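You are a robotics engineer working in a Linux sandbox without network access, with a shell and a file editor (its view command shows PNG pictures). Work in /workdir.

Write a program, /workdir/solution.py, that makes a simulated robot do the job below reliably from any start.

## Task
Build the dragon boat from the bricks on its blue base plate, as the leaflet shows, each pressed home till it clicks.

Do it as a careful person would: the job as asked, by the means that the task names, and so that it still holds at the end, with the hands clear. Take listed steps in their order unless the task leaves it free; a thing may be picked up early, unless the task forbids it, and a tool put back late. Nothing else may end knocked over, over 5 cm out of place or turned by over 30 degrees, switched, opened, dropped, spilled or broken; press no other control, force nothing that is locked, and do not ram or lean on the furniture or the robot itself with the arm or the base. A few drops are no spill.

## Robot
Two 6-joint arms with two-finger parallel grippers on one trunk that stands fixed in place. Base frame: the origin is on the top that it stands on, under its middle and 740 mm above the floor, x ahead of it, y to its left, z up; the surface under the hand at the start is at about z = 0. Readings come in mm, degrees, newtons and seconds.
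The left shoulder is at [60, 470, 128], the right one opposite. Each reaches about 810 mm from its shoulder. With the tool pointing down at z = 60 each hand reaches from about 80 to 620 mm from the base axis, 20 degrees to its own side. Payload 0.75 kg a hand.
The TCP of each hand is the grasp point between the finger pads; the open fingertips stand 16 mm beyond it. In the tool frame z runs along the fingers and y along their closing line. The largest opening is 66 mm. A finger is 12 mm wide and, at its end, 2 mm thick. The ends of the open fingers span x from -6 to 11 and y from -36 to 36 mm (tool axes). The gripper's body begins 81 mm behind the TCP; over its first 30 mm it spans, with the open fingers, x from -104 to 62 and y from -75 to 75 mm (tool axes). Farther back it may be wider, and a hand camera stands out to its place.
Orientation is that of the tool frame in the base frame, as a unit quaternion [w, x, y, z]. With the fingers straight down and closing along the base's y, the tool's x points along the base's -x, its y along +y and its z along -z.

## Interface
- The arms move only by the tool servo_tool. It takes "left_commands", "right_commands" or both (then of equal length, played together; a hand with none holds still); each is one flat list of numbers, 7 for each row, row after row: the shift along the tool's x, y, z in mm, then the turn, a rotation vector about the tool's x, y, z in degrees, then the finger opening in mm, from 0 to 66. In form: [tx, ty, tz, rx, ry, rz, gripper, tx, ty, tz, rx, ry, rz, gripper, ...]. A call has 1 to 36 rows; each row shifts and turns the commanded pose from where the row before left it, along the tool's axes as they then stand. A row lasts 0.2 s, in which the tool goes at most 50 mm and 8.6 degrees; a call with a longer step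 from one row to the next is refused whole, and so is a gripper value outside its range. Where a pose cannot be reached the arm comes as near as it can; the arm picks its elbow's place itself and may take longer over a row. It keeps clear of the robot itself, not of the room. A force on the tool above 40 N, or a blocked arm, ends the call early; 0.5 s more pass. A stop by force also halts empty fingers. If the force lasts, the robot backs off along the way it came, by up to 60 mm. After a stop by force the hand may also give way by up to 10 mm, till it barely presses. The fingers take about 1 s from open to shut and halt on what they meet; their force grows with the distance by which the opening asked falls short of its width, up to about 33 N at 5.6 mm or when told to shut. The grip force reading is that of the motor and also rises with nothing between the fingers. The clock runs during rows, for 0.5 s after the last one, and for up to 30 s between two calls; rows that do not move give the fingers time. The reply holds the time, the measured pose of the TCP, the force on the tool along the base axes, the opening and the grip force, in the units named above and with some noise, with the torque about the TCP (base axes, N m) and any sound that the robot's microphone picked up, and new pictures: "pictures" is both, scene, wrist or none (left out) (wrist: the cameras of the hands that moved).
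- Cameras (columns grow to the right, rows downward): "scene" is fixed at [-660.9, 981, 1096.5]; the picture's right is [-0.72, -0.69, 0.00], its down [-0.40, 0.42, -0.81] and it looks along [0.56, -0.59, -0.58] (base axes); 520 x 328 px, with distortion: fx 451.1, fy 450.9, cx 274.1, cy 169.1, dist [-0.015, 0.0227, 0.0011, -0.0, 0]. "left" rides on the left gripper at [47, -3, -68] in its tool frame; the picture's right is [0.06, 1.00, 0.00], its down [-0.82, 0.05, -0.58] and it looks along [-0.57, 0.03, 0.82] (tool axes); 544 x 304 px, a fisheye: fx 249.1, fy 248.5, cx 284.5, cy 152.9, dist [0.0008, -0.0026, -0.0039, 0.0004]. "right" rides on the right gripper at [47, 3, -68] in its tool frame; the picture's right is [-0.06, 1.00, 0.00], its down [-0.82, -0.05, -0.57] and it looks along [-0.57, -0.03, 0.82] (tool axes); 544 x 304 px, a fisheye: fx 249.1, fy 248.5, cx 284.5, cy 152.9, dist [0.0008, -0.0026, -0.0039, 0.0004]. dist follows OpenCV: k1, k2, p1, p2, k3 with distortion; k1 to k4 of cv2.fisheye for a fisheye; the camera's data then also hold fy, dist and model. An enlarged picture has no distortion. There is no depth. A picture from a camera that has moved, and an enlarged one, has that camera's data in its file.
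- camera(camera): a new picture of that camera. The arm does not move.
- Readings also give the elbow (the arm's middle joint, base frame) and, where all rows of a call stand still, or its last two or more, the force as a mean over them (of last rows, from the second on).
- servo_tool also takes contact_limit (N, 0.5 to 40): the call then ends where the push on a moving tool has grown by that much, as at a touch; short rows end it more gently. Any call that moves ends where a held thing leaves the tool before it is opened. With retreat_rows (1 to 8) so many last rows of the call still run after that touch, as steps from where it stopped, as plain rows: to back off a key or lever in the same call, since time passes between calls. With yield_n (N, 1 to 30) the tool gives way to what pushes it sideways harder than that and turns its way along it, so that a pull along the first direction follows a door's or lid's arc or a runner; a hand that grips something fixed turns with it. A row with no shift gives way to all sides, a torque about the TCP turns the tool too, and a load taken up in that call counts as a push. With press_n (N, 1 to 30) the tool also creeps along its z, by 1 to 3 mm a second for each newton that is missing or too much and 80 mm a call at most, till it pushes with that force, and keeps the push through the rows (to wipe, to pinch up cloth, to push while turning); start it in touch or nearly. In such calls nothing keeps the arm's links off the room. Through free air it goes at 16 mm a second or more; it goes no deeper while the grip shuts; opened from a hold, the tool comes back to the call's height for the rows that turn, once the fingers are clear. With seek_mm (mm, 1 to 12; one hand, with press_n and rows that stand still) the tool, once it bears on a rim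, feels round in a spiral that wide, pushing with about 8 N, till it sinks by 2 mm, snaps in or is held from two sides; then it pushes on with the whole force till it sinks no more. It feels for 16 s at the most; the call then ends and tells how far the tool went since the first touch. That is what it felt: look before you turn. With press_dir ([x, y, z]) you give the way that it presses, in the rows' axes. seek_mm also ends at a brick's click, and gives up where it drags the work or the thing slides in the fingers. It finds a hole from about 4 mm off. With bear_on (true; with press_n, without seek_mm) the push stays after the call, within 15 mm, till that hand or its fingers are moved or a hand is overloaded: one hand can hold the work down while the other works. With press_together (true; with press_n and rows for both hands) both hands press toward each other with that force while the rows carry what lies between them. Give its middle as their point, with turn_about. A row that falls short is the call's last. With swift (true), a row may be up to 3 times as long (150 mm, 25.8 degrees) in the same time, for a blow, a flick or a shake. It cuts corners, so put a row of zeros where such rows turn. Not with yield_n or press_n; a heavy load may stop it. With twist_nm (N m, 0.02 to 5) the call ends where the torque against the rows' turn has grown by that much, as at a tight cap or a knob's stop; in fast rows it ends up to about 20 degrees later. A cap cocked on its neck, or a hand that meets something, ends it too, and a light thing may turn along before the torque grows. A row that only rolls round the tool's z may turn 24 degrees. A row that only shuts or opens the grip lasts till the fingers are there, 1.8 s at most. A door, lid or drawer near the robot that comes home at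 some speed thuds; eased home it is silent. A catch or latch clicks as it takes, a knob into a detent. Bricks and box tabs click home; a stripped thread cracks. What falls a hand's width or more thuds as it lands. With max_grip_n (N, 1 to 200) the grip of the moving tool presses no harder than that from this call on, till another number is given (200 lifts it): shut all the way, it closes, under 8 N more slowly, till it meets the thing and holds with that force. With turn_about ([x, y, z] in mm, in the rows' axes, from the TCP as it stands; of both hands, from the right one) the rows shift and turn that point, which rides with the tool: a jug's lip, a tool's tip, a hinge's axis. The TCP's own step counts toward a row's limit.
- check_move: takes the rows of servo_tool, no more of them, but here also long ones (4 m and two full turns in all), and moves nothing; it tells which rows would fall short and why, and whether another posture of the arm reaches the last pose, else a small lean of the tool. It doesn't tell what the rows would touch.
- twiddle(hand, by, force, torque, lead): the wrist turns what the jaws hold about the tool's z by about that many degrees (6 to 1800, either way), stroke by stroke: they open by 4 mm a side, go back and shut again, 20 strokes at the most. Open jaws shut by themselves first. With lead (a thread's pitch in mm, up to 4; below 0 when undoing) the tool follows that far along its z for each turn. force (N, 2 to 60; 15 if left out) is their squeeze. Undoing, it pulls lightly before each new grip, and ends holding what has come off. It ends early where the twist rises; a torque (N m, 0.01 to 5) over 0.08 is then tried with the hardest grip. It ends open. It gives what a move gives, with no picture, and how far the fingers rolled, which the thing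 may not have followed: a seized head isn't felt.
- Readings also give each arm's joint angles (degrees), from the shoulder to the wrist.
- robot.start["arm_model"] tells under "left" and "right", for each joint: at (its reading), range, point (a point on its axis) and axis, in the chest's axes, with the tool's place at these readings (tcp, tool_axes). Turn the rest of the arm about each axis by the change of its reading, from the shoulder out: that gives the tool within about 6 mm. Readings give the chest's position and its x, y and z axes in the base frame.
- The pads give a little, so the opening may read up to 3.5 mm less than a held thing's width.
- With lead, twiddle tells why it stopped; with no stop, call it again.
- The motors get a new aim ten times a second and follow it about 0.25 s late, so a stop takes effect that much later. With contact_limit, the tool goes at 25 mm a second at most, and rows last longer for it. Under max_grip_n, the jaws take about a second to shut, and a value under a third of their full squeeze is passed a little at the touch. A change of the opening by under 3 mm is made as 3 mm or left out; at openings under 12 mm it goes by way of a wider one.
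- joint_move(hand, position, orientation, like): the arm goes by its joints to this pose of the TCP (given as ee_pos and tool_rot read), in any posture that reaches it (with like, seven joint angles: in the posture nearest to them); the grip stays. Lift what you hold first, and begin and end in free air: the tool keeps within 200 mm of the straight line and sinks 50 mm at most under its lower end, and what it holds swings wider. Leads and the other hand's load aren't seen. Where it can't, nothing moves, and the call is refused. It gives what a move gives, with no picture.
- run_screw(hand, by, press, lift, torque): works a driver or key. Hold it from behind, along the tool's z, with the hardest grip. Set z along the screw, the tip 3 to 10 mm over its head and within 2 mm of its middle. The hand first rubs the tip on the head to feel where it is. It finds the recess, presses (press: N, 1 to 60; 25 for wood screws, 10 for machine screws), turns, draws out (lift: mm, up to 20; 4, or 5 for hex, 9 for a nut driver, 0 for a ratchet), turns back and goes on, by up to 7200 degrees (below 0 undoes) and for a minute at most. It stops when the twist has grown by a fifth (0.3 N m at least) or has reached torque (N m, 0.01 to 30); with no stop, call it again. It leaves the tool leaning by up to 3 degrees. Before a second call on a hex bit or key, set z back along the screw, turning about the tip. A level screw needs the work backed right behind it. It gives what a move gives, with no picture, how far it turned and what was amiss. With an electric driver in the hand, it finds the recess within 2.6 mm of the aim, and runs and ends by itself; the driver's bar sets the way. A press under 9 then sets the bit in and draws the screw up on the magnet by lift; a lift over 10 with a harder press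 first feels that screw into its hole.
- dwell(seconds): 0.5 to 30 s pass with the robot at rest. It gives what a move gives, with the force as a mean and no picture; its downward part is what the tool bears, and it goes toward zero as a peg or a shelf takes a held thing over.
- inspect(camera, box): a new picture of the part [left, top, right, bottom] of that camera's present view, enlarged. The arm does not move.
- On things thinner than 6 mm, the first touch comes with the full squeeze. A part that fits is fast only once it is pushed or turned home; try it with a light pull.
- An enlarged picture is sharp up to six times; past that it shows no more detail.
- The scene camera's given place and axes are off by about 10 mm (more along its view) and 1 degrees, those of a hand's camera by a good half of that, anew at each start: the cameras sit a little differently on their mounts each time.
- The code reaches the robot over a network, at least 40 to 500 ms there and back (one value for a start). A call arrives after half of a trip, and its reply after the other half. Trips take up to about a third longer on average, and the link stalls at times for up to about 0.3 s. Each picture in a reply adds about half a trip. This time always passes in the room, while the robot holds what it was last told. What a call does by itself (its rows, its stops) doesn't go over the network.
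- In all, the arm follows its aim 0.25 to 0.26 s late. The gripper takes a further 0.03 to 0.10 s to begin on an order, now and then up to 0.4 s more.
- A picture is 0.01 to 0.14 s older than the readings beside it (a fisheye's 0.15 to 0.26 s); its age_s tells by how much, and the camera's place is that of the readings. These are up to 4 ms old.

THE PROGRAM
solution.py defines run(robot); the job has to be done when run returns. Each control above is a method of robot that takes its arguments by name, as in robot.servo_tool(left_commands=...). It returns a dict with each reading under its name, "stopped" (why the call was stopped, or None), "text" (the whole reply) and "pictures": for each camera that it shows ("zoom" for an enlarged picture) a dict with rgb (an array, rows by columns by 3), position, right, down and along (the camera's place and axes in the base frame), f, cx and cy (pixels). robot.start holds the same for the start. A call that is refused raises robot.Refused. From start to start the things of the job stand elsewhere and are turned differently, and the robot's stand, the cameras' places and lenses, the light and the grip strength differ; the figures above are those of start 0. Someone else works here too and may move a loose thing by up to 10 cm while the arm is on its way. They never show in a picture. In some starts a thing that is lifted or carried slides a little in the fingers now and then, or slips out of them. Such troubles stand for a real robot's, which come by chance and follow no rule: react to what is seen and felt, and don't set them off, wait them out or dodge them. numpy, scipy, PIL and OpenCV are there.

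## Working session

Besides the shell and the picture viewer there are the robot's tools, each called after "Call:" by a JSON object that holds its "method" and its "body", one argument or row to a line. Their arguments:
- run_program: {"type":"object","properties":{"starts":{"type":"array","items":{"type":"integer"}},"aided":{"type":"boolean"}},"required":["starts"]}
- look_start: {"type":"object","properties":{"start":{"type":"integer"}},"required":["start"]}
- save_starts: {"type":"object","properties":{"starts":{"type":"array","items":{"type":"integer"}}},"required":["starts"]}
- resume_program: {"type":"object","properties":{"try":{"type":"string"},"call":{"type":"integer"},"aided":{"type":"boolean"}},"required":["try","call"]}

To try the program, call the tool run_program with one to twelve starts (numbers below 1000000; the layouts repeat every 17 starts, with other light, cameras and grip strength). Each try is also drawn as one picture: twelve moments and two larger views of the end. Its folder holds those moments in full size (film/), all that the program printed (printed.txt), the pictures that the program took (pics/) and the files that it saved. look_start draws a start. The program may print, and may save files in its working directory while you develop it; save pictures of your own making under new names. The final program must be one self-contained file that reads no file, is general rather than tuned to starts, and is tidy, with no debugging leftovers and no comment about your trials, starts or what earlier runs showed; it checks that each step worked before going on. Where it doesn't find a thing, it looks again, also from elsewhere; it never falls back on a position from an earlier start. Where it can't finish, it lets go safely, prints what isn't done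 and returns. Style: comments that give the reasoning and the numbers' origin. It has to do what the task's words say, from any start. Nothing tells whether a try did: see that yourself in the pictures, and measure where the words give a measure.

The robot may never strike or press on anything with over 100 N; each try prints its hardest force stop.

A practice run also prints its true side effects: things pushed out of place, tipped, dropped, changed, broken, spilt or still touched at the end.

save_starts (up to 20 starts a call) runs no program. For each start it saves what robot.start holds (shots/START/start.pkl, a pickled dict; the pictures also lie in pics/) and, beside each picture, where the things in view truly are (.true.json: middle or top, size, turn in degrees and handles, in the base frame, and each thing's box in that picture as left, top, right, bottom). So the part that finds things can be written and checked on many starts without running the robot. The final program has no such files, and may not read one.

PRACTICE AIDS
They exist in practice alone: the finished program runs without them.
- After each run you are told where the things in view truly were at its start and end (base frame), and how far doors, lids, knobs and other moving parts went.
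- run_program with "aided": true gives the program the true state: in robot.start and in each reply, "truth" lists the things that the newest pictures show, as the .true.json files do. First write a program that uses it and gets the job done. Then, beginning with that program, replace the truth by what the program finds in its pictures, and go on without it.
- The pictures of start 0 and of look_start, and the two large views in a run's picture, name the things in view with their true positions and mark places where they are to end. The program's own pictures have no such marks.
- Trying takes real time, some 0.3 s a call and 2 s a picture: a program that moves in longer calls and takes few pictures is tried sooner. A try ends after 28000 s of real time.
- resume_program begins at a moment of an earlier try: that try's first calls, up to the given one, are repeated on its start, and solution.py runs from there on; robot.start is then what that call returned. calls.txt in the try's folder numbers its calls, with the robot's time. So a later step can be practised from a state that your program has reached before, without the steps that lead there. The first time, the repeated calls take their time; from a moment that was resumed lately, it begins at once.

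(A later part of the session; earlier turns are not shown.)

```bash
cd /workdir; cat dev/src/40_arm* dev/src/50_cal*
```

```text
# ---------------------------------------------------------------- the arms
# Link lengths are those of robot.start['arm_model']. The joints are, from the shoulder out:
# azimuth, shoulder, elbow, forearm roll, wrist pitch and tool roll.
UPPER_ARM, FOREARM, HAND = np.array([60.0, 0, 300]), 300.0, 199.6
DOWN = turn(y=180)      # fingers down, closing along y; the camera then looks toward +x
TIP = np.array([3.5, 0, 16])    # middle of the fingertips in the tool frame
PADS = 1.5      # the pads give, so that the opening reads this much less than a held brick's width
# Friction lets a joint rest this far to either side of its aim.
SLACK = np.array([0.2, 0.6, 0.35, 0.13, 0.1, 0.2])
# N m for each degree between aim and reading, from the force readings during a push.
STIFFNESS = np.array([4.0, 4.5, 3.9, 1.5, 1.4, 1.0])
# N: enough to drop a brick onto its studs, and little enough to slide it there. The force
# reading shows the joints' friction on top of it.
TOUCH, FRICTION = 3.0, 3.0
# Parts of the camera's view to enlarge: far and wide, and close with the fingertips.
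WIDE, CLOSE = [145, 0, 425, 10], [165, 0, 405, 190]


def finger_corners(opening, side, back):
    """Corners of a finger's cross-section `back` mm behind its tip, from its outline in pictures."""
    return np.array([[x, side * (opening / 2 + y), TIP[2] - back]
                     for x in (8.1 + 0.25 * back, -1.2 - 0.345 * back)
                     for y in (0.095 * back, 3.0 + 0.32 * back)])


def hand_points(opening):
    """Points on the hand's outside in the tool frame, from pictures that one hand took of the other."""
    points = [[x, side * (opening / 2 + y), TIP[2] - back] for side in (1, -1) for back in range(0, 64, 4)
              for x in np.linspace(-1.2 - 0.45 * back, 8.1 + 0.35 * back, 3) for y in (0.1 * back, 2.5 + 0.44 * back)]
    # The undersides of the fingers' rail, of the hand's camera and of the housing opposite it, each with
    # 6 mm to spare; then the back of that housing, and the wrist.
    for x, y, z in (((-30, 25), 78, -66), ((25, 62), 15, -67), ((-115, -40), 33, -91),
                    ((-115, 62), 33, -140), ((-45, 45), 33, -200)):
        points += [[a, b, z] for a in np.linspace(*x, 5) for b in np.linspace(-y, y, y // 6 + 1)]
    return np.array(points)


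def finger_outline(opening):
    """The edges that outline the two black fingers as their own camera sees them."""
    shape, to_camera = Shape(), unit(np.array([1.0, 0, -1]))
    for side in (1, -1):
        tip, root = finger_corners(opening, side, 0), finger_corners(opening, side, 40)
        for a, b, outside in ((tip[1], root[1], (1, 0, 1)), (tip[2], root[2], (0, -side, 0)),
                              (tip[0], tip[2], (0, -side, 0))):
            shape.add_points(np.linspace(a, b, 14)[1:-1], unit(b - a), to_camera, to_camera, outside)
    return shape


class Mishap(Exception):
    """Something did not go as planned; the step is begun again."""


class Link:
    """The robot's controls, and a count of the bricks that sit fast, going by what its microphone hears."""

    def __init__(self, robot):
        self.robot, self.fast = robot, 0

    def call(self, control, **arguments):
        try:
            reply = getattr(self.robot, control)(**arguments)
        except self.robot.Refused as refusal:
            raise Mishap(f'a call was refused ({refusal})') from None
        # A sound is told in the first reply after it, whichever control that is.
        heard = ' '.join(line for line in reply['text'].splitlines() if line.startswith('heard'))
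        self.fast += heard.count('click') - heard.count('pop')
        return reply


class Arm:
    """One arm with its gripper and camera. All poses are true ones: the readings corrected
    by `offsets` (errors of the joints' zeros), with the camera at `mount` in the tool frame."""

    def __init__(self, link, side):
        self.link, self.side, self.sign = link, side, 1 if side == 'left' else -1
        self.shoulder = np.array([60.0, 470.0 * self.sign, 128.0])
        self.offsets = np.zeros(6)
        self.note(link.robot.start)
        self.aim, self.grip, self.load, self.thrust = self.joints, 66.0, None, 0
        self.mount = self.finger_mount = inverse(self.tool) @ camera_pose(link.robot.start['pictures'][side])

    def forward(self, joints):
        upper = turn(z=joints[0]) @ turn(y=joints[1])
        return (shift(*self.shoulder) @ upper @ shift(*UPPER_ARM) @ turn(y=joints[2]) @ shift(z=FOREARM)
                @ turn(z=joints[3]) @ turn(y=joints[4]) @ turn(z=joints[5]) @ shift(z=HAND))

    def backward(self, T):
        """Joint angles for a pose, elbow up; the arm is straight where that is out of reach."""
        wrist = T[:3, 3] - HAND * T[:3, 2] - self.shoulder
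        far, upper, crook = norm(wrist), norm(UPPER_ARM), np.arctan2(UPPER_ARM[0], UPPER_ARM[2])
        rise = np.arccos(np.clip((upper ** 2 + far ** 2 - FOREARM ** 2) / (2 * upper * far), -1, 1))
        bend = np.arccos(np.clip((far ** 2 - upper ** 2 - FOREARM ** 2) / (2 * upper * FOREARM), -1, 1))
        arm = np.degrees([np.arctan2(wrist[1], wrist[0]), np.arctan2(norm(wrist[:2]), wrist[2]) - rise - crook,
                          bend + crook])
        M = inverse(turn(z=arm[0]) @ turn(y=arm[1] + arm[2])) @ T
        return np.r_[arm, np.degrees([np.arctan2(M[1, 2], M[0, 2]), np.arccos(M[2, 2]),
                                      np.arctan2(M[2, 1], -M[2, 0])])]

    def reaches(self, T, margin=4):
        """Whether the pose keeps that many degrees from the joints' ends, and from a straight elbow or wrist."""
        joints = self.backward(T) - self.offsets
        return bool(np.all((joints - margin > [-175, -104, 18, -105, 8, -170])
                           & (joints + margin < [175, 70, 165, 105, 126, 170])))

    @property
    def tool(self):
        return self.forward(self.joints + self.offsets)

    @property
    def held(self):
        """The load's pose."""
        return self.tool @ self.load.T

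    def note(self, reply):
        w, x, y, z = reply[self.side + '_tool_rot']
        self.joints = self.backward(pose(Rotation.from_quat([x, y, z, w]).as_matrix(), reply[self.side + '_ee_pos']))
        self.opening, self.force = reply[self.side + '_gripper_width'], np.array(reply[self.side + '_wrist_force'])

    def send(self, aims):
        """Plays the joint aims, one a row. Returns why the call was cut short, if it was."""
        # The first may lie more than a row from the last aim, if the arm has fallen short of that.
        aims = [*np.linspace(self.aim, aims[0], int(np.abs(aims[0] - self.aim).max() / 2.5) + 2)[1:], *aims[1:]]
        for first in range(0, len(aims), 36):
            batch = aims[first:first + 36]
            poses = [self.forward(aim) for aim in (self.aim, *batch)]
            rows = [[*six(inverse(before) @ after), self.grip] for before, after in zip(poses, poses[1:])]
            reply = self.link.call('servo_tool', **{self.side + '_commands': np.ravel(rows).tolist()})
            self.note(reply)
            # After a stop the robot goes on from the measured pose.
            self.aim = self.joints if reply['stopped'] else batch[-1]
            if reply['stopped']:
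                return reply['stopped']
        return None

    def line(self, start, goal, speed=150):
        """Poses along the straight way, one for each row, eased in and out; speed in mm/s."""
        change = self.backward(goal) - self.backward(start)
        spin = change[0] - change[5]    # the way round that keeps the tool roll within its range
        tilt = six(turn(z=-spin) @ pose(goal[:3, :3] @ start[:3, :3].T))[3:]
        way = goal[:3, 3] - start[:3, 3]
        # The middle rows are 1.3 times the mean, and must stay under the 8.6 degrees a row may turn.
        count = int(1.3 * max(norm(way) / (0.2 * speed), (abs(spin) + norm(tilt)) / 6.5)) + 1
        even = np.arange(1, count + 1) / count
        return [shift(*start[:3, 3] + s * way) @ turn(z=s * spin) @ turn(*s * tilt) @ pose(start[:3, :3])
                for s in even - 0.3 * np.sin(2 * np.pi * even) / (2 * np.pi)]

    def lead(self, goal, speed):
        """Aims that lead each joint toward the goal by its slack, and the aims at which it would stay there."""
        path = np.array([self.backward(T) for T in self.line(self.tool, goal, speed)]) - self.offsets
        before, way, aims = self.joints, np.zeros(6), []
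        moves = np.abs(path - before).max(0) > 0.03
        for joints, last in zip(path, [before, *path]):
            way = np.where(moves & (np.abs(joints - last) > 0.003), np.sign(joints - last), way)
            aims.append(np.where(moves, joints, before) + way * SLACK)
        return aims, np.where(moves, path[-1], before)

    def play(self, aims):
        stopped = self.send(aims)
        if stopped:
            raise Mishap(stopped)

    def stroke(self, goal, speed):
        """One straight move through free air."""
        before = self.joints
        aims, rest = self.lead(goal, speed)
        # The still rows let the arm catch up, and come to rest before a picture, which is 0.26 s old at worst.
        self.play(aims + [aims[-1]] * 3 + [rest] * 3)
        # A joint that ends a little off its place was aimed otherwise than reckoned: believe half of that.
        self.aim = rest + 0.5 * np.clip(self.joints - rest, -0.6, 0.6) * (rest != before)

    def move(self, goal, speed=150, within=None):
        """Goes straight to the pose; with `within` (mm) it goes on correcting until it is that near."""
        for _ in range(8 if within else 1):
            self.stroke(goal, speed)
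            if within and off_by(self.tool, goal) < within:
                break

    def gearing(self):
        """How the fingertips shift (mm) and turn (degrees) along the base's axes with a degree of each joint."""
        point, undo = apply(self.tool, TIP), inverse(self.tool)
        steps = [self.forward(self.joints + self.offsets + step) @ undo for step in 0.01 * np.eye(6)]
        return np.array([np.r_[apply(step, point) - point, six(step)[3:]] for step in steps]).T / 0.01

    def bend(self, force):
        """How far each joint's aim must be past its place for the hand to bear straight down with that force.

        Merely aiming lower would also shove sideways, by a third of the force, as the joints give unequally.
        """
        return -force * np.degrees(self.gearing()[2]) / 1000 / STIFFNESS

    def touch_down(self, goal):
        """Goes down to a pose in which the load meets the work, and leaves it bearing lightly."""
        aims, _ = self.lead(goal, 15)
        self.play(aims + [aims[-1] + self.bend(TOUCH)] * 4)
        self.bear(TOUCH + FRICTION)

    def bearing_aim(self):
        """The aim that brings the downward force reading to `thrust`, or to at most 4 N more."""
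        return self.aim + self.bend(np.clip(self.force[2], self.thrust, self.thrust + 4) - self.force[2])

    def bear(self, thrust):
        """Bears down with that force, as read, from now on."""
        self.thrust = thrust
        for _ in range(3):
            if self.force[2] < thrust - 1:
                self.play([self.bearing_aim()] * 2)

    def rub(self, way, yaw, afresh):
        """Draws a load that bears lightly by a level shift and turn, at 3 mm/s so that it has time to drop
        onto studs. Only the wrist moves: it has the least friction, and it does not upset the push."""
        change = np.r_[0, 0, 0, np.linalg.solve(self.gearing()[[0, 1, 5], 3:], [*way, yaw])]
        # A joint that has not followed keeps its lead, up to 0.8 degrees: 5 N is enough for a tower of bricks.
        lead = np.clip(0 if afresh else (self.aim - self.joints) * np.sign(change), SLACK, 0.8)
        start = np.r_[self.bearing_aim()[:3], self.joints[3:]] + np.sign(change) * lead
        self.play(np.linspace(start, start + change, int(norm(way) / 0.6) + 2))

    def push(self, goal, force):
        """Presses straight down to a pose with about that force (N). Returns why it was cut short, if it was."""
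        deep = self.backward(goal) - self.offsets + self.bend(force)
        deep[1] += SLACK[1]     # going down is nearly all the shoulder's work
        return self.send([*np.linspace(self.aim, deep, 6)[1:], *[deep] * 3])

    def ease(self):
        """Takes the push off without moving."""
        self.send([*np.linspace(self.aim, self.joints, 4)[1:], self.joints])

        self.grip = opening
        self.send([self.aim] * 5)

    def back_off(self, height=35):
        """Rises from a press, however deep that has left the aim; in free air aim and reading agree again."""
        start = self.forward(self.aim)
        self.send([self.backward(T) for T in self.line(start, shift(z=height) @ start, 50)])
        self.aim = self.joints

    def outward(self, point):
        """The heading from the shoulder to a point."""
        return np.degrees(np.arctan2(point[1] - self.shoulder[1], point[0] - self.shoulder[0]))

    def viewpoints(self, target, distance, yaw, tilt):
        """Tool poses that put a point in the middle of the wide view, which lies 30 degrees off the
        lens's axis: the pose asked for, then others that lean out or in for want of reach."""
        hand = turn(z=yaw) @ DOWN @ turn(*tilt)
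        hand = shift(*-apply(hand @ self.mount @ turn(x=30), [0, 0, distance])) @ hand
        for angle in (0, -10, 10, -20, 20, -30, -40):
            yield flat(*target, self.outward(target)) @ turn(y=angle) @ hand

    def look(self, box, past_fingers=True):
        picture = Picture(self.link.call('inspect', camera=self.side, box=box)['pictures']['zoom'])
        picture.eye = self.tool @ self.mount
        for side in (1, -1) if past_fingers else ():
            corners = np.vstack([finger_corners(self.opening, side, back) for back in (0, 60)])
            picture.cover(apply(inverse(self.mount), corners))
        if self.load:
            if box is CLOSE:
                self.load.doubts = 0 if self.track_load(picture) else self.load.doubts + 1
            picture.cover(apply(inverse(self.mount) @ self.load.T, self.load.kind.extremes))
        return picture

    def track_load(self, picture):
        """Finds how the load sits in the fingers now; it can slide and turn in the pads' plane only.
        Returns whether it was found."""
        kind, before = self.load.kind, self.load.T
        axes = np.abs(before[:3, :3].T)
        spread = np.r_[axes @ [4, 0.4, 4], axes @ [0.6, 6, 5 if kind.form == 'round' else 0.6]]
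        fits = []
        for slides in ([(0, 0, 0)] + [(3 * x, 3 * z, 0) for x, z, _ in SIDEWAYS] + [(0, 0, 5), (0, 0, -5)],
                       itertools.product(range(-12, 13, 4), range(-8, 13, 4), range(-30, 31, 10))):
            for x, z, pitch in slides:
                start = shift(*TIP + [x, 0, z]) @ turn(y=pitch) @ shift(*-TIP) @ before
                T, quality = fit(picture, kind, inverse(self.mount) @ start, spread, (1.8, 1.2, 0.8, 0.5))
                # Where two fit alike, it has not moved.
                fits.append((quality - 0.03 * min(norm(six(inverse(before) @ self.mount @ T)) / 3, 1), self.mount @ T))
            quality, T = max(fits, key=lambda entry: entry[0])
            if quality > 0.62:
                self.load.T = T
                return True
        return False


# ---------------------------------------------------------------- calibration

def find_fingers(arm):
    """Sets the camera's mount from where the open fingers show. Returns whether they were found."""
    picture, outline = arm.look(CLOSE, past_fingers=False), finger_outline(arm.opening)
    given = inverse(arm.mount)
    # The mount may be a centimetre off, and twice that along the view: first seek the shift
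    # with which it is darkest just inside the outline.
    guesses = np.mgrid[-17:18:1.2, -17:18:1.2, -30:31:2.5].reshape(3, -1).T
    light = np.log(picture.rgb.max(2) + np.float32(10))
    outside, inside = (picture.sample(light, picture.project(
        apply(given, outline.points + way * outline.bright) + guesses[:, None])) for way in (0.9, -0.9))
    guess = guesses[np.minimum(outside - inside, 0.6).mean(1).argmax()]
    T, quality = fit(picture, outline, shift(*guess) @ given, (3, 3, 3, 0.3, 0.3, 0.3), (1.5, 1, 0.7, 0.5))
    if quality > 0.7:
        arm.mount = arm.finger_mount = inverse(T)
    return quality > 0.7


def solve_arms(arms, series):
    """Finds the joints' zero errors and the cameras' tilts that make all sightings of the plate agree.

    Each series lists (arm, joint readings, plate in the camera's frame) while the plate lay still.
    Returns the plate's pose in the last series and the worst disagreement in mm.
    """
    guesses = [arm.forward(joints + arm.offsets) @ arm.mount @ seen for arm, joints, seen in (s[0] for s in series)]

    def unpack(v):
        parts = dict(zip(arms, v[:24].reshape(2, 12)))
        mounts = {arm: shift(*TIP) @ nudge(p[6:]) @ shift(*-TIP) @ arm.finger_mount for arm, p in parts.items()}
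        return parts, mounts, [T @ nudge(w) for T, w in zip(guesses, v[24:].reshape(-1, 6))]

    def misses(v):
        parts, mounts, plates = unpack(v)
        # A sighting is good to 0.4 mm and 0.15 degrees. The plate lies as level as that, unless it
        # hangs over the mat's edge: so a large tilt stops counting.
        gaps = [six(inverse(plate) @ arm.forward(joints + parts[arm][:6]) @ mounts[arm] @ seen)
                for plate, sightings in zip(plates, series) for arm, joints, seen in sightings]
        tilts = np.degrees([T[2, :2] for T in plates]).ravel() / 0.15
        return np.r_[(gaps / np.repeat([0.4, 0.15], 3)).ravel(), tilts / np.sqrt(1 + (tilts / 3) ** 2),
                     [(T[2, 3] - MAT) / 0.5 for T in plates], v[:24] / np.tile(np.repeat([3, 3, 0.5, 0.7], 3), 2)]

    start = np.r_[arms[0].offsets, np.zeros(6), arms[1].offsets, np.zeros(6 + 6 * len(series))]
    result = least_squares(misses, start)
    parts, mounts, plates = unpack(result.x)
    for arm in arms:
        arm.offsets, arm.mount = parts[arm][:6], mounts[arm]
    return plates[-1], 0.4 * np.abs(result.fun[:6 * sum(map(len, series))]).max()
```

```bash
cd /workdir; cat dev/src/60_scene* dev/src/70_plan*
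```

```text
# ---------------------------------------------------------------- the scene
MAT_HALF = np.array([160.0, 380.0])     # half the mat's depth and width, from pictures


def inside(T, half, points):
    """How far (mm) points lie inside the rectangle of that half size about T; negative outside."""
    return (half - np.abs(apply(inverse(T), points)[..., :2])).min(-1)


def like(T, kind, other):
    """Of the poses in which a part looks as it does at T, the one turned most like `other`."""
    return max((T @ turn(z=a) for a in kind.turns), key=lambda X: X[:3, 0] @ other[:3, 0])


def find_mat(pictures):
    """The pose of the mat-sized rectangle that takes in most grey and least else."""
    cell, found = 4, []
    grid = np.mgrid[0:700:cell, -600:600:cell, MAT:MAT + 1].reshape(3, 700 // cell, -1).transpose(1, 2, 0)
    greys = [has_colour(picture.rgb, 'grey').astype(np.float32) * 2 - 1 for picture in pictures]
    for yaw in np.arange(-4, 4.1, 0.5):     # the robot stands nearly square to the table
        votes, looks = 0, 1e-3
        for picture, grey in zip(pictures, greys):
            points = apply(inverse(picture.eye) @ turn(z=yaw), grid)
            shown = picture.shows(points)
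            votes, looks = votes + shown * picture.sample(grey, picture.project(points)), looks + shown
        size = tuple(int(2 * half / cell) + 1 for half in MAT_HALF[::-1])
        share = cv2.blur(votes / looks, size, borderType=cv2.BORDER_CONSTANT)
        found.append((share.max(), turn(z=yaw) @ shift(*grid.reshape(-1, 3)[share.argmax()])))
    return max(found, key=lambda entry: entry[0])[1]


class Scene:
    """What is where, as last seen. `built` and `todo` list kinds with their poses on the plate;
    `lost` is where a brick last was that has gone missing since the last search."""

    def __init__(self):
        self.plate = self.mat = self.lost = None
        self.loose, self.built, self.todo = [], [], leaflet_slots()
        self.boat, self.bricks = Shape().add(BASE, np.eye(4)), Shape()

    def add_built(self, part):
        self.loose.remove(part)
        self.built.append(self.todo.pop(0))
        self.boat.add(*self.built[-1])
        self.bricks.add(*self.built[-1])

    def add_loose(self, new):
        if self.bricks.holds(apply(inverse(self.plate), new.middle)):
            return
        self.loose = [part for part in self.loose if not part.clashes(new)] + [new]
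        # One more than the leaflet needs means that the one seen longest ago has been moved.
        for part in self.of_kind(new.kind)[:-self.wanted(new.kind)]:
            self.loose.remove(part)

    def fit_on_boat(self, picture, kind, T):
        """Fits a brick about a pose on the plate, by the edges that the bricks round it leave in view."""
        shape = copy.copy(kind)
        shape.solids = kind.solids + Shape().add(self.bricks, inverse(T)).solids
        T, quality = fit_in_place(picture, shape, self.plate @ T, (2,) * 6)
        return inverse(self.plate) @ T, quality

    def lose(self, part):
        self.loose.remove(part)
        self.lost = part.middle

    def of_kind(self, kind):
        return [part for part in self.loose if part.kind is kind]

    def wanted(self, kind):
        return sum(other is kind for other, _ in self.todo)

    def alike(self, kind):
        """A kind, and then the others of its colour that are still wanted."""
        return [kind] + [other for other in KINDS
                         if other is not kind and other.colour == kind.colour and self.wanted(other)]

    def slot_for(self, kind):
        return next(slot for other, slot in self.todo if other is kind)

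    def missing(self):
        return [kind for kind in KINDS if len(self.of_kind(kind)) < self.wanted(kind)]

    def over_plate(self, point, margin=0):
        return inside(self.plate, BASE.half, point) > -margin

    def ground(self, points):
        """The height of the mat or the table under points."""
        return MAT * (inside(self.mat, MAT_HALF, points) > 0)

    def may_lie(self, part):
        """Whether a part is neither under the table, nor higher than another brick or the boat can bear it."""
        lowest = apply(part.T, part.kind.extremes)[:, 2].min()
        return lowest > -8 and (lowest < MAT + 30 or self.over_plate(part.middle, 10))

    def parts(self, skip=None):
        """Every part with its pose; `skip` is a loose one, or the boat, to be left out."""
        parts = [(part.kind, part.T) for part in self.loose if part is not skip]
        if self.plate is not None and skip is not self.boat:
            parts += [(BASE, self.plate)] + [(kind, self.plate @ slot) for kind, slot in self.built]
        return parts

    def obstacles(self, skip):
        """Boxes round all that a hand must keep off, as (poses of their middles, half sizes)."""
        boxes = [(np.eye(4), [50, 50, 1000])]      # the robot's mast
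        if self.mat is not None:
            # The leaflet's board stands 12 mm behind the mat and leans back by 30 degrees.
            boxes.append((self.mat @ shift(MAT_HALF[0] + 12, 0, 0) @ turn(y=30) @ shift(x=50), [50, 320, 330]))
        for kind, T in self.parts(skip):
            half_height = (kind.height + STUD_H) / 2
            boxes.append((T @ shift(z=half_height), [*kind.half, half_height]))
        return np.array([T for T, _ in boxes]), np.array([half for _, half in boxes], float)

    def room(self, poses, points, skip=None):
        """For each pose, how near (mm) the points riding on it come to any obstacle; negative inside one."""
        boxes, halves = self.obstacles(skip)
        rooms = []
        for T in poses:
            gaps = np.abs((apply(T, points) - boxes[:, None, :3, 3]) @ boxes[:, :3, :3]) - halves[:, None]
            rooms.append((norm(np.maximum(gaps, 0)) + np.minimum(gaps.max(2), 0)).min())
        return np.array(rooms)

    def note_bricks(self, picture, level=0):
        """Brings the upright loose bricks up to date from a picture: those on the mat, or at that level on the boat."""
        kinds = [kind for kind in KINDS if self.wanted(kind)]
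        found = recognise(picture, kinds, MAT + level, apply(self.plate, self.boat.studs))
        for kind, T, _ in sorted(found, key=lambda entry: entry[2]):
            if not level or self.over_plate(T[:3, 3]):
                self.add_loose(Part(kind, T))

    def clues(self, picture, kind, skip=None):
        """What may belong to a brick of that kind and to no known part: edges, pixels of its colour,
        and the pixels that are clear of other bricks."""
        bricks, plate = np.zeros((2, *picture.free.shape), bool)
        for other, T in self.parts(skip):
            # Grown by 9 pixels, some 5 mm, for what two looks may differ by.
            known = plate if other is BASE else bricks
            known |= grown(outline_mask(picture, other, T), 9) & has_colour(picture.rgb, other.colour)
        # The hollow of a brick that lies on its back is too dark to show its colour.
        colour = binary_fill_holes(has_colour(picture.rgb, kind.colour)) & ~bricks & ~plate
        solid = ~grown(~colour, 2)      # without glints and thin fringes
        return edge_map(picture) * grown(solid, 4), colour, ~grown(bricks, 3)

    def find_strays(self, picture, kind):
        """Yields the unknown bricks of that kind's colour that seem to show in any attitude, with their quality."""
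        edges, colour, clear = self.clues(picture, kind)
        pixels = strays(edges * clear, kind, picture.f / (picture.eye[2, 3] - MAT))
        # The leaflet, just behind the mat, has pictures of bricks.
        pixels = pixels[apply(inverse(self.mat), picture.on_level(pixels, MAT + 10))[:, 0] < MAT_HALF[0] + 8]
        for pixel in pixels[:6]:
            points = [picture.on_level([pixel], MAT + height)[0] for height in (10, 35, 60, 90)]
            points = points[:1] + [point for point in points[1:] if self.over_plate(point, 10)]
            stray, quality = match_anyhow(picture, self.alike(kind), edges, colour, points)
            if stray and self.may_lie(stray) and not any(map(stray.clashes, self.loose)):
                yield stray, quality

    def find_again(self, picture, part):
        """What lies about where a part was seen, in any attitude and of any kind of its colour; None if nothing."""
        kinds = self.alike(part.kind)
        for kind, T, quality in recognise(picture, kinds, part.T[2, 3], apply(self.plate, self.boat.studs)):
            if quality > 0.7 and part.clashes(Part(kind, T)):
                return Part(kind, T)
        edges, colour, _ = self.clues(picture, part.kind, part)
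        found, _ = match_anyhow(picture, kinds, edges, colour, [part.middle], part.T)
        return found if found and self.may_lie(found) else None

    def blue_match(self, picture, plate, pixels, blue):
        """How well the pixels that are blue agree with the plate lying at that pose (0 to 1)."""
        points = apply(inverse(plate), picture.on_level(pixels, plate[2, 3] + PLATE_H))
        bare = inside(np.eye(4), BASE.half, points) > 0
        bare[bare] = ~self.bricks.hides(points[bare], apply(inverse(plate), picture.eye[:3, 3]))
        return (bare & blue).sum() / max((bare | blue).sum(), 1)

    def grid_guess(self, picture):
        """A level pose near the plate's last one that lines up with the blue studs now in view."""
        marks = stud_marks(picture, self.plate[2, 3] + BASE.studs[0, 2])
        marks = marks[has_colour(np.median(rim_colours(picture, marks), 1), 'blue')] if len(marks) else marks
        level = flat(*self.plate[:3, 3], heading(self.plate))
        spots = apply(inverse(level), marks) @ [1, 1j, 0]
        steps = (spots[:, None] - spots).ravel()
        # Fourth powers make the steps to all four neighbours point the same way.
        twist = np.angle((steps[np.abs(np.abs(steps) - PITCH) < 2] ** 4).sum(), deg=True) / 4
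        level = level @ turn(z=twist)
        phases = np.exp(2j * np.pi * (apply(inverse(level), marks)[:, :2] / PITCH - 0.5)).sum(0)
        return level @ shift(*np.angle(phases) / (2 * np.pi) * PITCH)

    def plate_guesses(self, picture):
        if not self.built:
            for _, T, _ in recognise(picture, [BASE]):
                yield like(T, BASE, turn(z=-90) if self.plate is None else self.plate)
        if self.plate is not None:
            yield self.plate
            yield self.grid_guess(picture)

    def note_boat(self, picture):
        """Brings the plate's pose up to date from a picture. Returns whether the picture shows it."""
        picture = copy.copy(picture)
        for part in self.loose:
            picture.cover(apply(inverse(picture.eye) @ part.T, part.kind.extremes))
        pixels = np.argwhere(picture.free[::8, ::8])[:, ::-1] * 8
        blue = has_colour(picture.rgb[pixels[:, 1], pixels[:, 0]], 'blue')
        unmoved = None
        for T in self.plate_guesses(picture):
            # The studs fit just as well a whole pitch off; the blue outline tells which place is right.
            for _ in range(12):
                T, quality = fit_in_place(picture, self.boat, T, (5, 5, 5, 3, 3, 3))
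                if unmoved is None and quality > 0.75 and self.plate is not None and off_by(T, self.plate) < 6:
                    unmoved = T
                tries = [T] + [T @ shift(*PITCH * np.array(way)) for way in SIDEWAYS]
                match = [self.blue_match(picture, X, pixels, blue) for X in tries]
                if max(match) < match[0] + 0.01:
                    break
                T = tries[np.argmax(match)]
            if quality > 0.6 and match[0] > 0.7 and blue.sum() > 60:
                self.plate = T
                return True
        # Close to a tall boat little blue shows, and that in shadow; but then its bricks leave no doubt.
        if unmoved is not None and self.built:
            self.plate = unmoved
        return self.plate is not None and self.plate is unmoved


# ---------------------------------------------------------------- planning
NEAR = 70       # a brick this near to another may be in the fingers' way
ABOVE = 30      # height from which a brick is lined up: its underside clears a neighbour's studs (23.6)


def grip_at(point, yaw=0, tilt=0):
    """The tool's pose in a part's frame: the fingertips at that point, leaning about their closing line."""
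    return flat(*point, yaw) @ DOWN @ turn(y=tilt) @ shift(*-TIP)


def tilt_of(G):
    """How far a tool leans about its closing line; positive with the camera's side up."""
    return np.degrees(np.arctan2(G[2, 0], -G[2, 2]))


def grip_point(kind):
    """Where the fingertips hold a brick: over the middle of what will bear it, and above the studs beside
    its place. Only the thin oars have to be taken a little lower than those studs' tops."""
    return np.array([-PITCH / 2 if kind.columns == 3 else 0, 0, 3.7 if kind is BROWN else 7])


def width_in(kind, grip):
    """A part's size along the closing line."""
    return np.ptp(kind.extremes @ grip[:3, 1])


def quarters(T):
    """How many quarter turns a part is from standing upright."""
    return round(lean(T) / 90)


def fit_to_press(kind, grip):
    """Whether a brick so held can be pressed home: upright, across its rows and near the right point."""
    off = np.abs(apply(grip, TIP) - grip_point(kind))
    return lean(grip) > 172 and abs(grip[1, 1]) > 0.97 and off[0] < 6 and off[2] < (2 if kind is BROWN else 5)


def can_work(arm, G):
    """Whether the arm reaches a tool pose and the way in to it."""
    return arm.reaches(G) and arm.reaches(G @ shift(z=-45))


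def can_press(arm, kind, grip, place):
    """With its elbow bent by less than 55 degrees an arm wobbles up and down too much to feel for studs."""
    return (fit_to_press(kind, grip) and can_work(arm, place @ grip)
            and arm.backward(place @ grip)[2] - arm.offsets[2] > 55)


def opening_for(scene, G, width, part=None):
    """The widest opening, 3 to 8 mm a side, that leaves the hand clear of other things, and the room left."""
    for opening in np.minimum(width + np.array([16, 12, 9, 6]), 66):
        room = scene.room([G, G @ shift(z=-15)], hand_points(opening), part).min()
        if room > 2.5:
            break
    # A brick may be seen up to 5 mm too low, and the hand that follows it is then no lower in truth.
    points = apply(G, hand_points(opening))
    return opening, min(room, (points[:, 2] - scene.ground(points)).min() + 5)


def letting_go(kind, grip):
    """How to set a part so held on a level surface, so that it ends as near upright as the hand's bulk allows.

    Returns its pose as the fingers open and once it has settled, with the fingertips over the origin,
    and how far its middle sinks in between.
    """
    tilts = tilt_of(grip) + np.arange(0, 360, 2)
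    ups = np.array([np.sin(np.radians(tilts)), 0 * tilts, -np.cos(np.radians(tilts))])    # in the tool frame
    body, hand = shift(*-TIP) @ inverse(grip), hand_points(width_in(kind, grip) + 8) - TIP
    floors = (apply(body, kind.extremes) @ ups).min(0)
    heights = apply(body, [0, 0, kind.height / 2]) @ ups - floors
    options = []
    # The hand has to stay above the surface even if it leans 3 degrees (0.05) more than meant.
    for start in np.flatnonzero((hand @ ups + 0.05 * hand[:, 2:] > np.minimum(floors, -1)).all(0)):
        end = start
        # It rolls downhill, and on over any ridge within 12 degrees, such as its studs' rims.
        while (lower := min((end, *range(end - 6, end + 7)), key=lambda n: heights[n % len(tilts)])) != end:
            end = lower
        end %= len(tilts)
        options.append((round(abs(wrap(2 * end)) / 90), heights[start] - heights[end], start, end))
    _, fall, *ends = min(options)
    return *(shift(z=-floors[n]) @ DOWN @ turn(y=tilts[n]) @ body for n in ends), fall


class Hold:
    """A way for an arm to take a part. `T` is the part's pose, turned as the grip has it."""

    def __init__(self, arm, part, T, grip):
        self.arm, self.part, self.T, self.grip = arm, part, T, grip

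    def gets_on(self, place):
        """Whether it serves to press the brick home at that place, or to turn a toppled one toward upright."""
        if quarters(self.T) == 0:
            return can_press(self.arm, self.part.kind, self.grip, place)
        return quarters(letting_go(self.part.kind, self.grip)[1]) < quarters(self.T)


def grips(kind, T):
    """Yields ways to grip a part that lies at T, in its own frame.

    An upright one is taken from above; a leaning hand reaches farther, and a crosswise one or one near its end
    may fit where the other does not. A toppled one is taken along a level line across it, about which the
    hand can then turn it: the hand may lean by 50 degrees toward its camera and by 38 toward its housing.
    """
    toppled, end = quarters(T) > 0, kind.half[0] - PITCH
    yaws = np.arange(0, 360, 90) + (toppled and kind.form == 'round') * np.degrees(np.arctan2(T[2, 1], T[2, 0]))
    for yaw, along in [(yaw, 0) for yaw in yaws] + [(0, end), (180, end)] * (kind.columns > 3):
        point = grip_point(kind) + [along, 0, 0]
        if toppled:
            point[2] = kind.height / 2
        if yaw % 180:
            # Crosswise, a pad would slip off a sloping face: such a brick is taken by its low end.
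            point = [0, 0, SLOPE_LIP / 2 - 0.5 if kind.form == 'slope' else point[2]]
        square = T @ grip_at(point, yaw)
        if lean(T) < 15:
            yield from (grip_at(point, yaw, tilt) for tilt in (0, 15, -15, 30, -30))
        elif abs(square[2, 1]) < 0.7:
            yield from (grip_at(point, yaw, tilt - tilt_of(square)) for tilt in (0, 20, 30, 38, -25, -40, -50))


def holds(arms, part):
    """Yields the ways to take a brick that are within reach."""
    for T in (part.T @ turn(z=angle) for angle in part.kind.turns):
        for grip in grips(part.kind, T):
            if width_in(part.kind, grip) < (64 if quarters(T) else 56):
                yield from (Hold(arm, part, T, grip) for arm in arms if can_work(arm, T @ grip))


def choose_hold(scene, arms, parts, berth):
    """The best way to take one of the parts, given where the plate is to lie; None if there is none."""
    options = []
    for hold in (hold for part in parts for hold in holds(arms, part)):
        arm, kind, G = hold.arm, hold.part.kind, hold.T @ hold.grip
        room, place = opening_for(scene, G, width_in(kind, hold.grip), hold.part)[1], berth @ scene.slot_for(kind)
        # In rising order of weight: little wrist roll and lean, the brick and its place near the arm, a grip
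        # at its middle, room for the fingers, two full walls, no need to pass it on; for a toppled one a short
        # fall, and headway.
        cost = (abs(arm.backward(G)[5]) / 50 + (180 - lean(G)) / 5 + norm(G[:3, 3] - arm.shoulder) / 100
                + 10 * max(0, 2.5 - room) + 20 * (kind.form == 'slope') * abs(hold.grip[0, 1])
                + 50 * (not hold.gets_on(place)) + norm(apply(hold.grip, TIP)[:2]) / 4)
        if quarters(hold.T):
            release, settled, fall = letting_go(kind, hold.grip)
            cost += (180 - lean(release @ hold.grip)) / 3 + 6 * min(fall, 15) + 100 * quarters(settled)
        else:
            cost += norm(place[:3, 3] - arm.shoulder) / 10
        if room > -3:
            options.append((cost, hold))
    return min(options, key=lambda option: option[0])[1] if options else None


def lies_well(scene, plate, margin):
    """Whether the plate lies level with the mat under the boat's whole keel and that far round it."""
    keel = apply(plate, [[x, 0, 0] for x in (-6 * PITCH, 6 * PITCH)])
    return lean(plate) < 2.5 and inside(scene.mat, MAT_HALF, keel).min() > margin


def in_the_way(scene, plate):
    """The loose bricks that are within 6 mm of the plate's outline, were it to lie there."""
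    return [part for part in scene.loose
            if inside(plate, BASE.half, apply(part.T, part.kind.outline[::3])).max() > -6]


def choose_berth(scene, arms):
    """Where the plate is to lie: where it is, if no press can tip it there and all its places are in reach.
    Else near there, square between the arms, with few bricks to be cleared."""
    # The keel is a pitch wide to either side, and a plate that is still bare will creep by some 12 mm.
    if lies_well(scene, scene.plate, PITCH + 12 * (not scene.built)) and all(
            any(can_press(arm, kind, grip_at(grip_point(kind), yaw), scene.plate @ slot)
                for arm in arms for yaw in (0, 180)) for kind, slot in scene.todo):
        return scene.plate
    options = []
    for x, y, yaw in itertools.product(range(180, 290, 5), range(-120, 121, 10), range(-115, -64, 5)):
        T = flat(x, y, MAT, yaw)
        if lies_well(scene, T, PITCH + 20):
            options.append((norm(T[:2, 3] - scene.plate[:2, 3]) + 2 * abs(y) + 1.5 * abs(yaw + 90), T))
    options.sort(key=lambda option: option[0])
    _, berth = min(options[:600], key=lambda option: option[0] + 60 * len(in_the_way(scene, option[1])))
    return like(berth, BASE, scene.plate)


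def choose_boat_grip(scene, arms, berth):
    """An arm, a grip on the plate and the opening that passes round it: by four rows of its middle studs
    while it is bare, later by a brick near its middle."""
    ways = [(slot @ grip_at(grip_point(kind), yaw), 42) for kind, slot in scene.built for yaw in (0, 180)
            if kind is not BROWN] or [(grip_at((0, 0, PLATE_H + 0.8), yaw), 61) for yaw in range(0, 360, 90)]
    options = []
    for arm, (grip, opening) in itertools.product(arms, ways):
        ends = ((scene.plate @ grip, None if scene.built else scene.boat), (berth @ grip, scene.boat))
        if all(can_work(arm, G) and scene.room([G], hand_points(opening), skip)[0] > 2 for G, skip in ends):
            cost = abs(arm.backward(berth @ grip)[5]) + norm(scene.plate[:3, 3] - arm.shoulder) + 5 * norm(grip[:2, 3])
            options.append((cost, arm, grip, opening))
    return min(options, key=lambda option: option[0])[1:] if options else None


def free_spots(scene, arm, near, berth):
    """Yields the load's poses, as it is let go and once it has settled, at free spots on the mat that the arm
    can reach; those nearest to a point first."""
    kind, grip = arm.load.kind, inverse(arm.load.T)
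    release, settled, _ = letting_go(kind, grip)
    x, y = np.mgrid[-MAT_HALF[0]:MAT_HALF[0]:10, -MAT_HALF[1]:MAT_HALF[1]:10]
    points = apply(scene.mat, np.c_[x.ravel(), y.ravel(), 0 * x.ravel()])
    points = points[scene.room([shift(*point) for point in points], [[0, 0, 3]]) > kind.half.min() + 6]
    if kind is not scene.todo[0][0]:
        # It is being cleared out of the way, perhaps that of the fingers to the next brick.
        for part in scene.of_kind(scene.todo[0][0]):
            points = points[norm(points - part.middle) > NEAR + 10]
    outline, hand = apply(settled, kind.outline[::2]), hand_points(width_in(kind, grip) + 8)
    for point, yaw in itertools.product(points[np.argsort(norm(points - near))], range(0, 360, 30)):
        T = flat(*point, yaw)
        if (inside(scene.mat, MAT_HALF, apply(T, outline)).min() > 4 and can_work(arm, T @ release @ grip)
                and inside(berth, BASE.half, apply(T, outline)).max() < -12
                and scene.room([T], outline)[0] > 6 and scene.room([T @ release @ grip], hand)[0] > 4):
            yield T @ release, T @ settled


def choose_spot(scene, arms, arm, berth):
    """Where to put down the arm's load: if possible where an arm can get on with it, even if it ends 8 mm
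    farther from that arm than meant. The plate lies, or is to lie, at `berth`."""
    kind = arm.load.kind
    place = berth @ scene.slot_for(kind)
    spots = list(itertools.islice(free_spots(scene, arm, (2 * place[:3, 3] + arm.tool[:3, 3]) / 3, berth), 1500))
    for spot in spots[::3]:
        for hold in holds(arms, Part(kind, spot[1])):
            G = hold.T @ hold.grip
            if (hold.gets_on(place) and opening_for(scene, G, width_in(kind, hold.grip))[1] > 2.5
                    and can_work(hold.arm, shift(*8 * unit(G[:3, 3] - hold.arm.shoulder)) @ G)):
                return spot
    return spots[0] if spots else None
```

```bash
cd /workdir; sed -n 1,290p dev/src/80_builder*
```

```text
# ---------------------------------------------------------------- building
# Looks that cover the mat and its surroundings; each takes in about 300 mm.
SURVEY = [np.array([x, side * y, MAT]) for side in (1, -1)
          for x, y in ((190, 70), (190, 210), (230, 350), (400, 350), (400, 210), (400, 70))]
# (distance, yaw, tilt) of the looks at the plate that tell the arms' errors: they work every joint.
CALIBRATION_VIEWS = ((270, 0, (0, 0)), (230, 60, (0, 0)), (230, -60, (0, 0)), (230, 0, (18, 0)), (230, 0, (-18, 0)),
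                     (240, 20, (0, -20)), (230, -20, (0, 15)), (240, 120, (0, -10)), (240, -120, (0, -10)))
# Resting on the studs, a brick is STUD_H above its place. Within about 0.5 mm of it, their rounded tops let it
# drop by 0.9 mm: below this height it has caught.
CAUGHT = 3.6
# Where it is slid to, in two rounds (mm along and across the boat): its place as seen, then all round that.
FEELING = (((0, 0), (-0.9, 0)), ((0, 0.8), (0.9, 0), (0, -0.8), (-0.9, 0)))


class Unfinished(Exception):
    """The job cannot be carried on."""


def offset(T, slot):
    """How far a pose on the plate is from a slot: along the boat, across it and up."""
    return T[:3, 3] - slot[:3, 3]


def has_caught(T, slot):
    off = offset(T, slot)
    return off[2] < CAUGHT and norm(off[:2]) < 0.8


class Builder:
    def __init__(self, robot):
        self.scene, self.link = Scene(), Link(robot)
        self.arms = [Arm(self.link, 'left'), Arm(self.link, 'right')]
        self.fast = 0       # the link's count of clicks when the last brick had been built in
        self.well_calibrated = False

    # ------------------------------------------------------------ getting about

    def go(self, arm, goal, with_boat=False):
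        """Moves to a pose, as low as leaves 12 mm between the hand, its load and all that is known."""
        scene, points = self.scene, hand_points(max(arm.grip, arm.opening))
        if arm.load:
            points = np.vstack([points, apply(arm.load.T, arm.load.kind.outline[::3])])
        if with_boat:
            points = np.vstack([points, apply(inverse(arm.tool) @ scene.plate, BASE.outline[::3])])
        routes = []
        for swerve, height in itertools.product((False, True), np.arange(min(arm.tool[2, 3], goal[2, 3]), 330, 8)):
            route = [shift(z=max(0, height - T[2, 3])) @ T for T in (arm.tool, goal)]
            if swerve:      # to where the hand has room to turn, between the mast and the leaflet
                route[1:1] = [shift(x=np.clip(T[0, 3], 210, 330) - T[0, 3]) @ T for T in route]
            poses = route[:1] + [T for leg in zip(route, route[1:]) for T in arm.line(*leg, 80)]
            room = scene.room(poses, points, scene.boat if with_boat else None).min()
            routes.append((round(min(room, 12)) - 5 * sum(not arm.reaches(T, 0) for T in poses), route))
            if routes[-1][0] == 12:
                break
        for T in max(routes, key=lambda entry: entry[0])[1] + [goal]:
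            if off_by(arm.tool, T) > 3:
                arm.move(T, 60 if with_boat else 150)

    def park(self, arm):
        home = flat(260, 340 * arm.sign, 220, 0) @ DOWN
        if off_by(arm.tool, home) > 40:
            self.go(arm, home)

    def travel(self, arm, goal):
        """Only one arm is over the work at a time."""
        self.park(next(other for other in self.arms if other is not arm))
        self.go(arm, goal)

    def nearest(self, point):
        return min(self.arms, key=lambda arm: (not arm.load, norm(point - arm.shoulder)))

    # ------------------------------------------------------------ looking

    def look_at(self, arm, target, distance=260, yaw=0, tilt=(0, 0)):
        """A wide picture of the target, or None if the arm has no safe pose for it."""
        for T in arm.viewpoints(target, distance, yaw, tilt):
            if arm.reaches(T) and T[2, 3] > 90 and self.scene.room([T], hand_points(66))[0] > 20:
                self.travel(arm, T)
                return arm.look(WIDE)
        return None

    def find_boat(self):
        """Looks for the plate where it last was, then all over the mat, following any blue that shows."""
        scene = self.scene
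        for target in ([] if scene.plate is None else [scene.plate[:3, 3]]) + SURVEY:
            for _ in range(2):
                picture = self.look_at(self.nearest(target), target, 290)
                if picture is None:
                    break
                if scene.note_boat(picture):
                    return picture
                blue = np.argwhere(has_colour(picture.rgb, 'blue') & (picture.free > 0))[:, ::-1]
                if len(blue) < 2000:
                    break
                target = np.median(picture.on_level(blue, MAT), 0)
                if scene.plate is not None:
                    scene.plate = pose(scene.plate[:3, :3], target)
        raise Unfinished('the base plate is not to be found')

    def calibrate(self):
        """Works out each camera's mount from its fingers, and the joints' errors from looks at the plate."""
        for arm in self.arms:
            self.park(arm)
            for distance in (230, 180, 280, 200):
                self.look_at(arm, SURVEY[1] * [1.5, arm.sign, 1], distance)
                if find_fingers(arm):
                    break
            else:
                raise Unfinished(f'the {arm.side} camera does not show its fingers')
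        self.find_boat()
        sightings, worst = [], 0
        for arm, view in itertools.product(self.arms, CALIBRATION_VIEWS):
            picture = self.look_at(arm, self.scene.plate[:3, 3], *view)
            if picture and self.scene.note_boat(picture):
                sightings.append((arm, arm.joints, inverse(picture.eye) @ self.scene.plate))
                self.scene.plate, worst = solve_arms(self.arms, [sightings])
            elif picture:
                self.find_boat()
        self.well_calibrated = all(sum(seer is arm for seer, _, _ in sightings) >= 6 for arm in self.arms)
        if worst > 3:
            # The plate was moved between two of the looks, or one of them misled: find out which.
            groupings = ([[sightings[:n], sightings[n:]] for n in range(1, len(sightings))]
                         + [[sightings[:n] + sightings[n + 1:]] for n in range(len(sightings))])
            solve_arms(self.arms, min(groupings, key=lambda series: solve_arms(self.arms, series)[1]))
            self.find_boat()

    def survey(self):
        pictures = []
        for target in SURVEY[::-1]:
            picture = self.look_at(self.nearest(target), target)
            if picture:
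                self.scene.note_bricks(picture)
                pictures.append(picture)
        self.scene.mat = find_mat(pictures)
        for picture in pictures:
            self.note_strays(picture)

    def note_strays(self, picture):
        """Takes a second, slanting look at whatever in a picture may be a missing brick that does not stand
        upright. It looks at the studs or at the hollow, whichever is higher, for seen edge-on the two are easily
        confused; where they are equally high, it looks away from the shoulder."""
        scene = self.scene
        for kind in scene.missing():
            for stray, quality in scene.find_strays(picture, kind):
                arm, axis = self.nearest(stray.middle), stray.T[:3, 2]
                outward = arm.outward(stray.middle)
                axis = axis * np.sign(axis @ turn(z=outward)[:3, :3] @ [0.2, 0, -1])
                yaw = wrap(np.degrees(np.arctan2(axis[1], axis[0])) - outward)
                second = (self.look_at(arm, stray.middle, 200, yaw, (0, -25))
                          or self.look_at(arm, stray.middle, 200, yaw / 2))
                found = second and scene.find_again(second, stray)
                if found or quality > 0.85:
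                    scene.add_loose(found or stray)
                if kind not in scene.missing():
                    break

    def search(self):
        """Looks for missing bricks: first round where one was lost, then everywhere."""
        scene, targets = self.scene, SURVEY
        if scene.lost is not None:
            lost, scene.lost = np.r_[scene.lost[:2], MAT], None
            targets = [lost] + sorted([lost + 70 * np.array(way) for way in SIDEWAYS] + SURVEY,
                                      key=lambda target: (self.nearest(target) is not self.nearest(lost),
                                                          norm(target - lost)))
        # Light glares on a brick from one side only, so a second round looks from another.
        for yaw, target in itertools.product((0, 50), targets):
            picture = self.look_at(self.nearest(target), target, 290 if scene.over_plate(target, 40) else 260, yaw)
            if picture:
                if scene.over_plate(target, 60) and scene.note_boat(picture):
                    scene.note_bricks(picture, scene.todo[0][1][2, 3])
                scene.note_bricks(picture)
                self.note_strays(picture)
            if not scene.missing():
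                return

    def watch_boat(self, arm):
        """A close picture that shows the boat where it was."""
        before, picture = self.scene.plate, arm.look(CLOSE)
        if not self.scene.note_boat(picture) or off_by(self.scene.plate, before) > 12:
            raise Mishap('the boat is not where it was seen')
        return picture

    def watch(self, arm):
        """The load's pose on the plate. One picture shows both, so the arm's errors drop out."""
        self.watch_boat(arm)
        if arm.load.doubts:
            raise Mishap(f'the {arm.load.kind.name} does not show in the fingers')
        return inverse(self.scene.plate) @ arm.held

    # ------------------------------------------------------------ handling

    def take(self, parts, berth):
        """Closes in on the handiest of the parts, looking again at each stage, and grips and lifts it."""
        scene = self.scene
        neighbours = [other for other in scene.loose if any(norm(other.middle - part.middle) < NEAR for part in parts)]
        hold = choose_hold(scene, self.arms, parts, berth) or choose_hold(scene, self.arms, neighbours, berth)
        if hold is None:
            scene.lose(parts[0])
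            raise Mishap(f'the {parts[0].kind.name} cannot be reached where it was seen')
        arm, part, T, grip, kind = hold.arm, hold.part, hold.T, hold.grip, hold.part.kind
        width = width_in(kind, grip)
        arm.grip = 66
        self.travel(arm, T @ grip @ shift(z=-45))
        picture = arm.look(CLOSE)
        found = scene.find_again(picture, part)
        if found:
            if found.kind is not kind or off_by(like(found.T, kind, T), T) > 20:
                scene.loose.remove(part)
                scene.add_loose(found)
                raise Mishap(f'the {kind.name} looks otherwise from close by')
            T = like(found.T, kind, T)
        arm.grip = opening_for(scene, T @ grip, width, part)[0]
        for height in (45, 24, 0):
            # The tighter the opening, the truer the aim has to be.
            within = min(1.5, (arm.grip - width) / 2 - 0.5)
            for _ in range(4):
                if height < 45:
                    arm.move(T @ grip @ shift(z=-height), 60, within=0.7 * within)
                    picture = arm.look(CLOSE)
                T, quality = fit_in_place(picture, kind, T, (3,) * 6)
                if quality < 0.55:
                    scene.lose(part)
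                    raise Mishap(f'the {kind.name} is not where it was seen')
                part.T, miss = T, off_by(arm.tool, T @ grip @ shift(z=-height))
                if height == 45 or miss < within:
                    break
            else:
                if miss > 4:
                    raise Mishap(f'the fingers do not get down to the {kind.name}')
        # Closing centres the part and squares it to the pads; the rest of its offset stays.
        rest = six(inverse(arm.tool) @ T @ grip) * [1, 0, 1, 0, 1, kind.form == 'round']
        opening = arm.grip
        arm.set_grip(0)
        if abs(arm.opening + PADS - width) > 3.5:
            arm.set_grip(opening)
            raise Mishap(f'the fingers did not close properly on the {kind.name}')
        scene.loose.remove(part)
        arm.load = Part(kind, nudge(rest) @ inverse(grip))
        arm.move(shift(z=ABOVE) @ arm.tool, 80)
        arm.look(CLOSE)

    def let_go(self, arm, play, T):
        """Opens by that much more than the load is wide and draws clear. The load is expected to stay at T."""
        part, arm.load = Part(arm.load.kind, T), None
        self.scene.loose.append(part)
        arm.set_grip(min(arm.opening + PADS + play, 66))
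        arm.move(arm.tool @ shift(z=-ABOVE), 60)
        return part

    def put_down(self, arm, berth):
        scene, kind = self.scene, arm.load.kind
        spot = choose_spot(scene, self.arms, arm, berth)
        if spot is None:
            raise Unfinished(f'there is no room to put down the {kind.name}')
        release, settled = spot
        self.travel(arm, shift(z=ABOVE) @ release @ inverse(arm.load.T))
        scene.note_bricks(arm.look(CLOSE))
        if scene.room([settled], kind.outline)[0] < 2:
            raise Mishap(f'something lies where the {kind.name} was to be put down')
        arm.move(shift(z=-1.5) @ release @ inverse(arm.load.T), 50)
        self.let_go(arm, 8, settled)
        scene.note_bricks(arm.look(CLOSE))

    def carry_boat(self, berth):
        """Lifts the plate, with whatever is built on it, and lays it at the berth."""
        scene = self.scene
        choice = choose_boat_grip(scene, self.arms, berth)
        if choice is None:
            raise Unfinished('the base plate lies where it can neither be built on nor be moved')
        arm, grip, opening = choice
        arm.grip = opening
        self.travel(arm, scene.plate @ grip @ shift(z=-45))
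        self.watch_boat(arm)
        for height in (10, 10, 0, 0):
            arm.move(scene.plate @ grip @ shift(z=-height), 60, within=0.8)
            self.watch_boat(arm)
        arm.set_grip(0)
        try:
            if arm.opening < opening - 15:
                raise Mishap('the fingers did not close properly on the boat')
            held = inverse(arm.tool) @ scene.plate
            arm.move(shift(z=12) @ arm.tool, 40)
            scene.plate = arm.tool @ held
            self.go(arm, shift(z=12) @ berth @ inverse(held), with_boat=True)
            arm.move(berth @ inverse(held), 40)
            scene.plate = berth
        finally:
            arm.set_grip(opening + 1)
```

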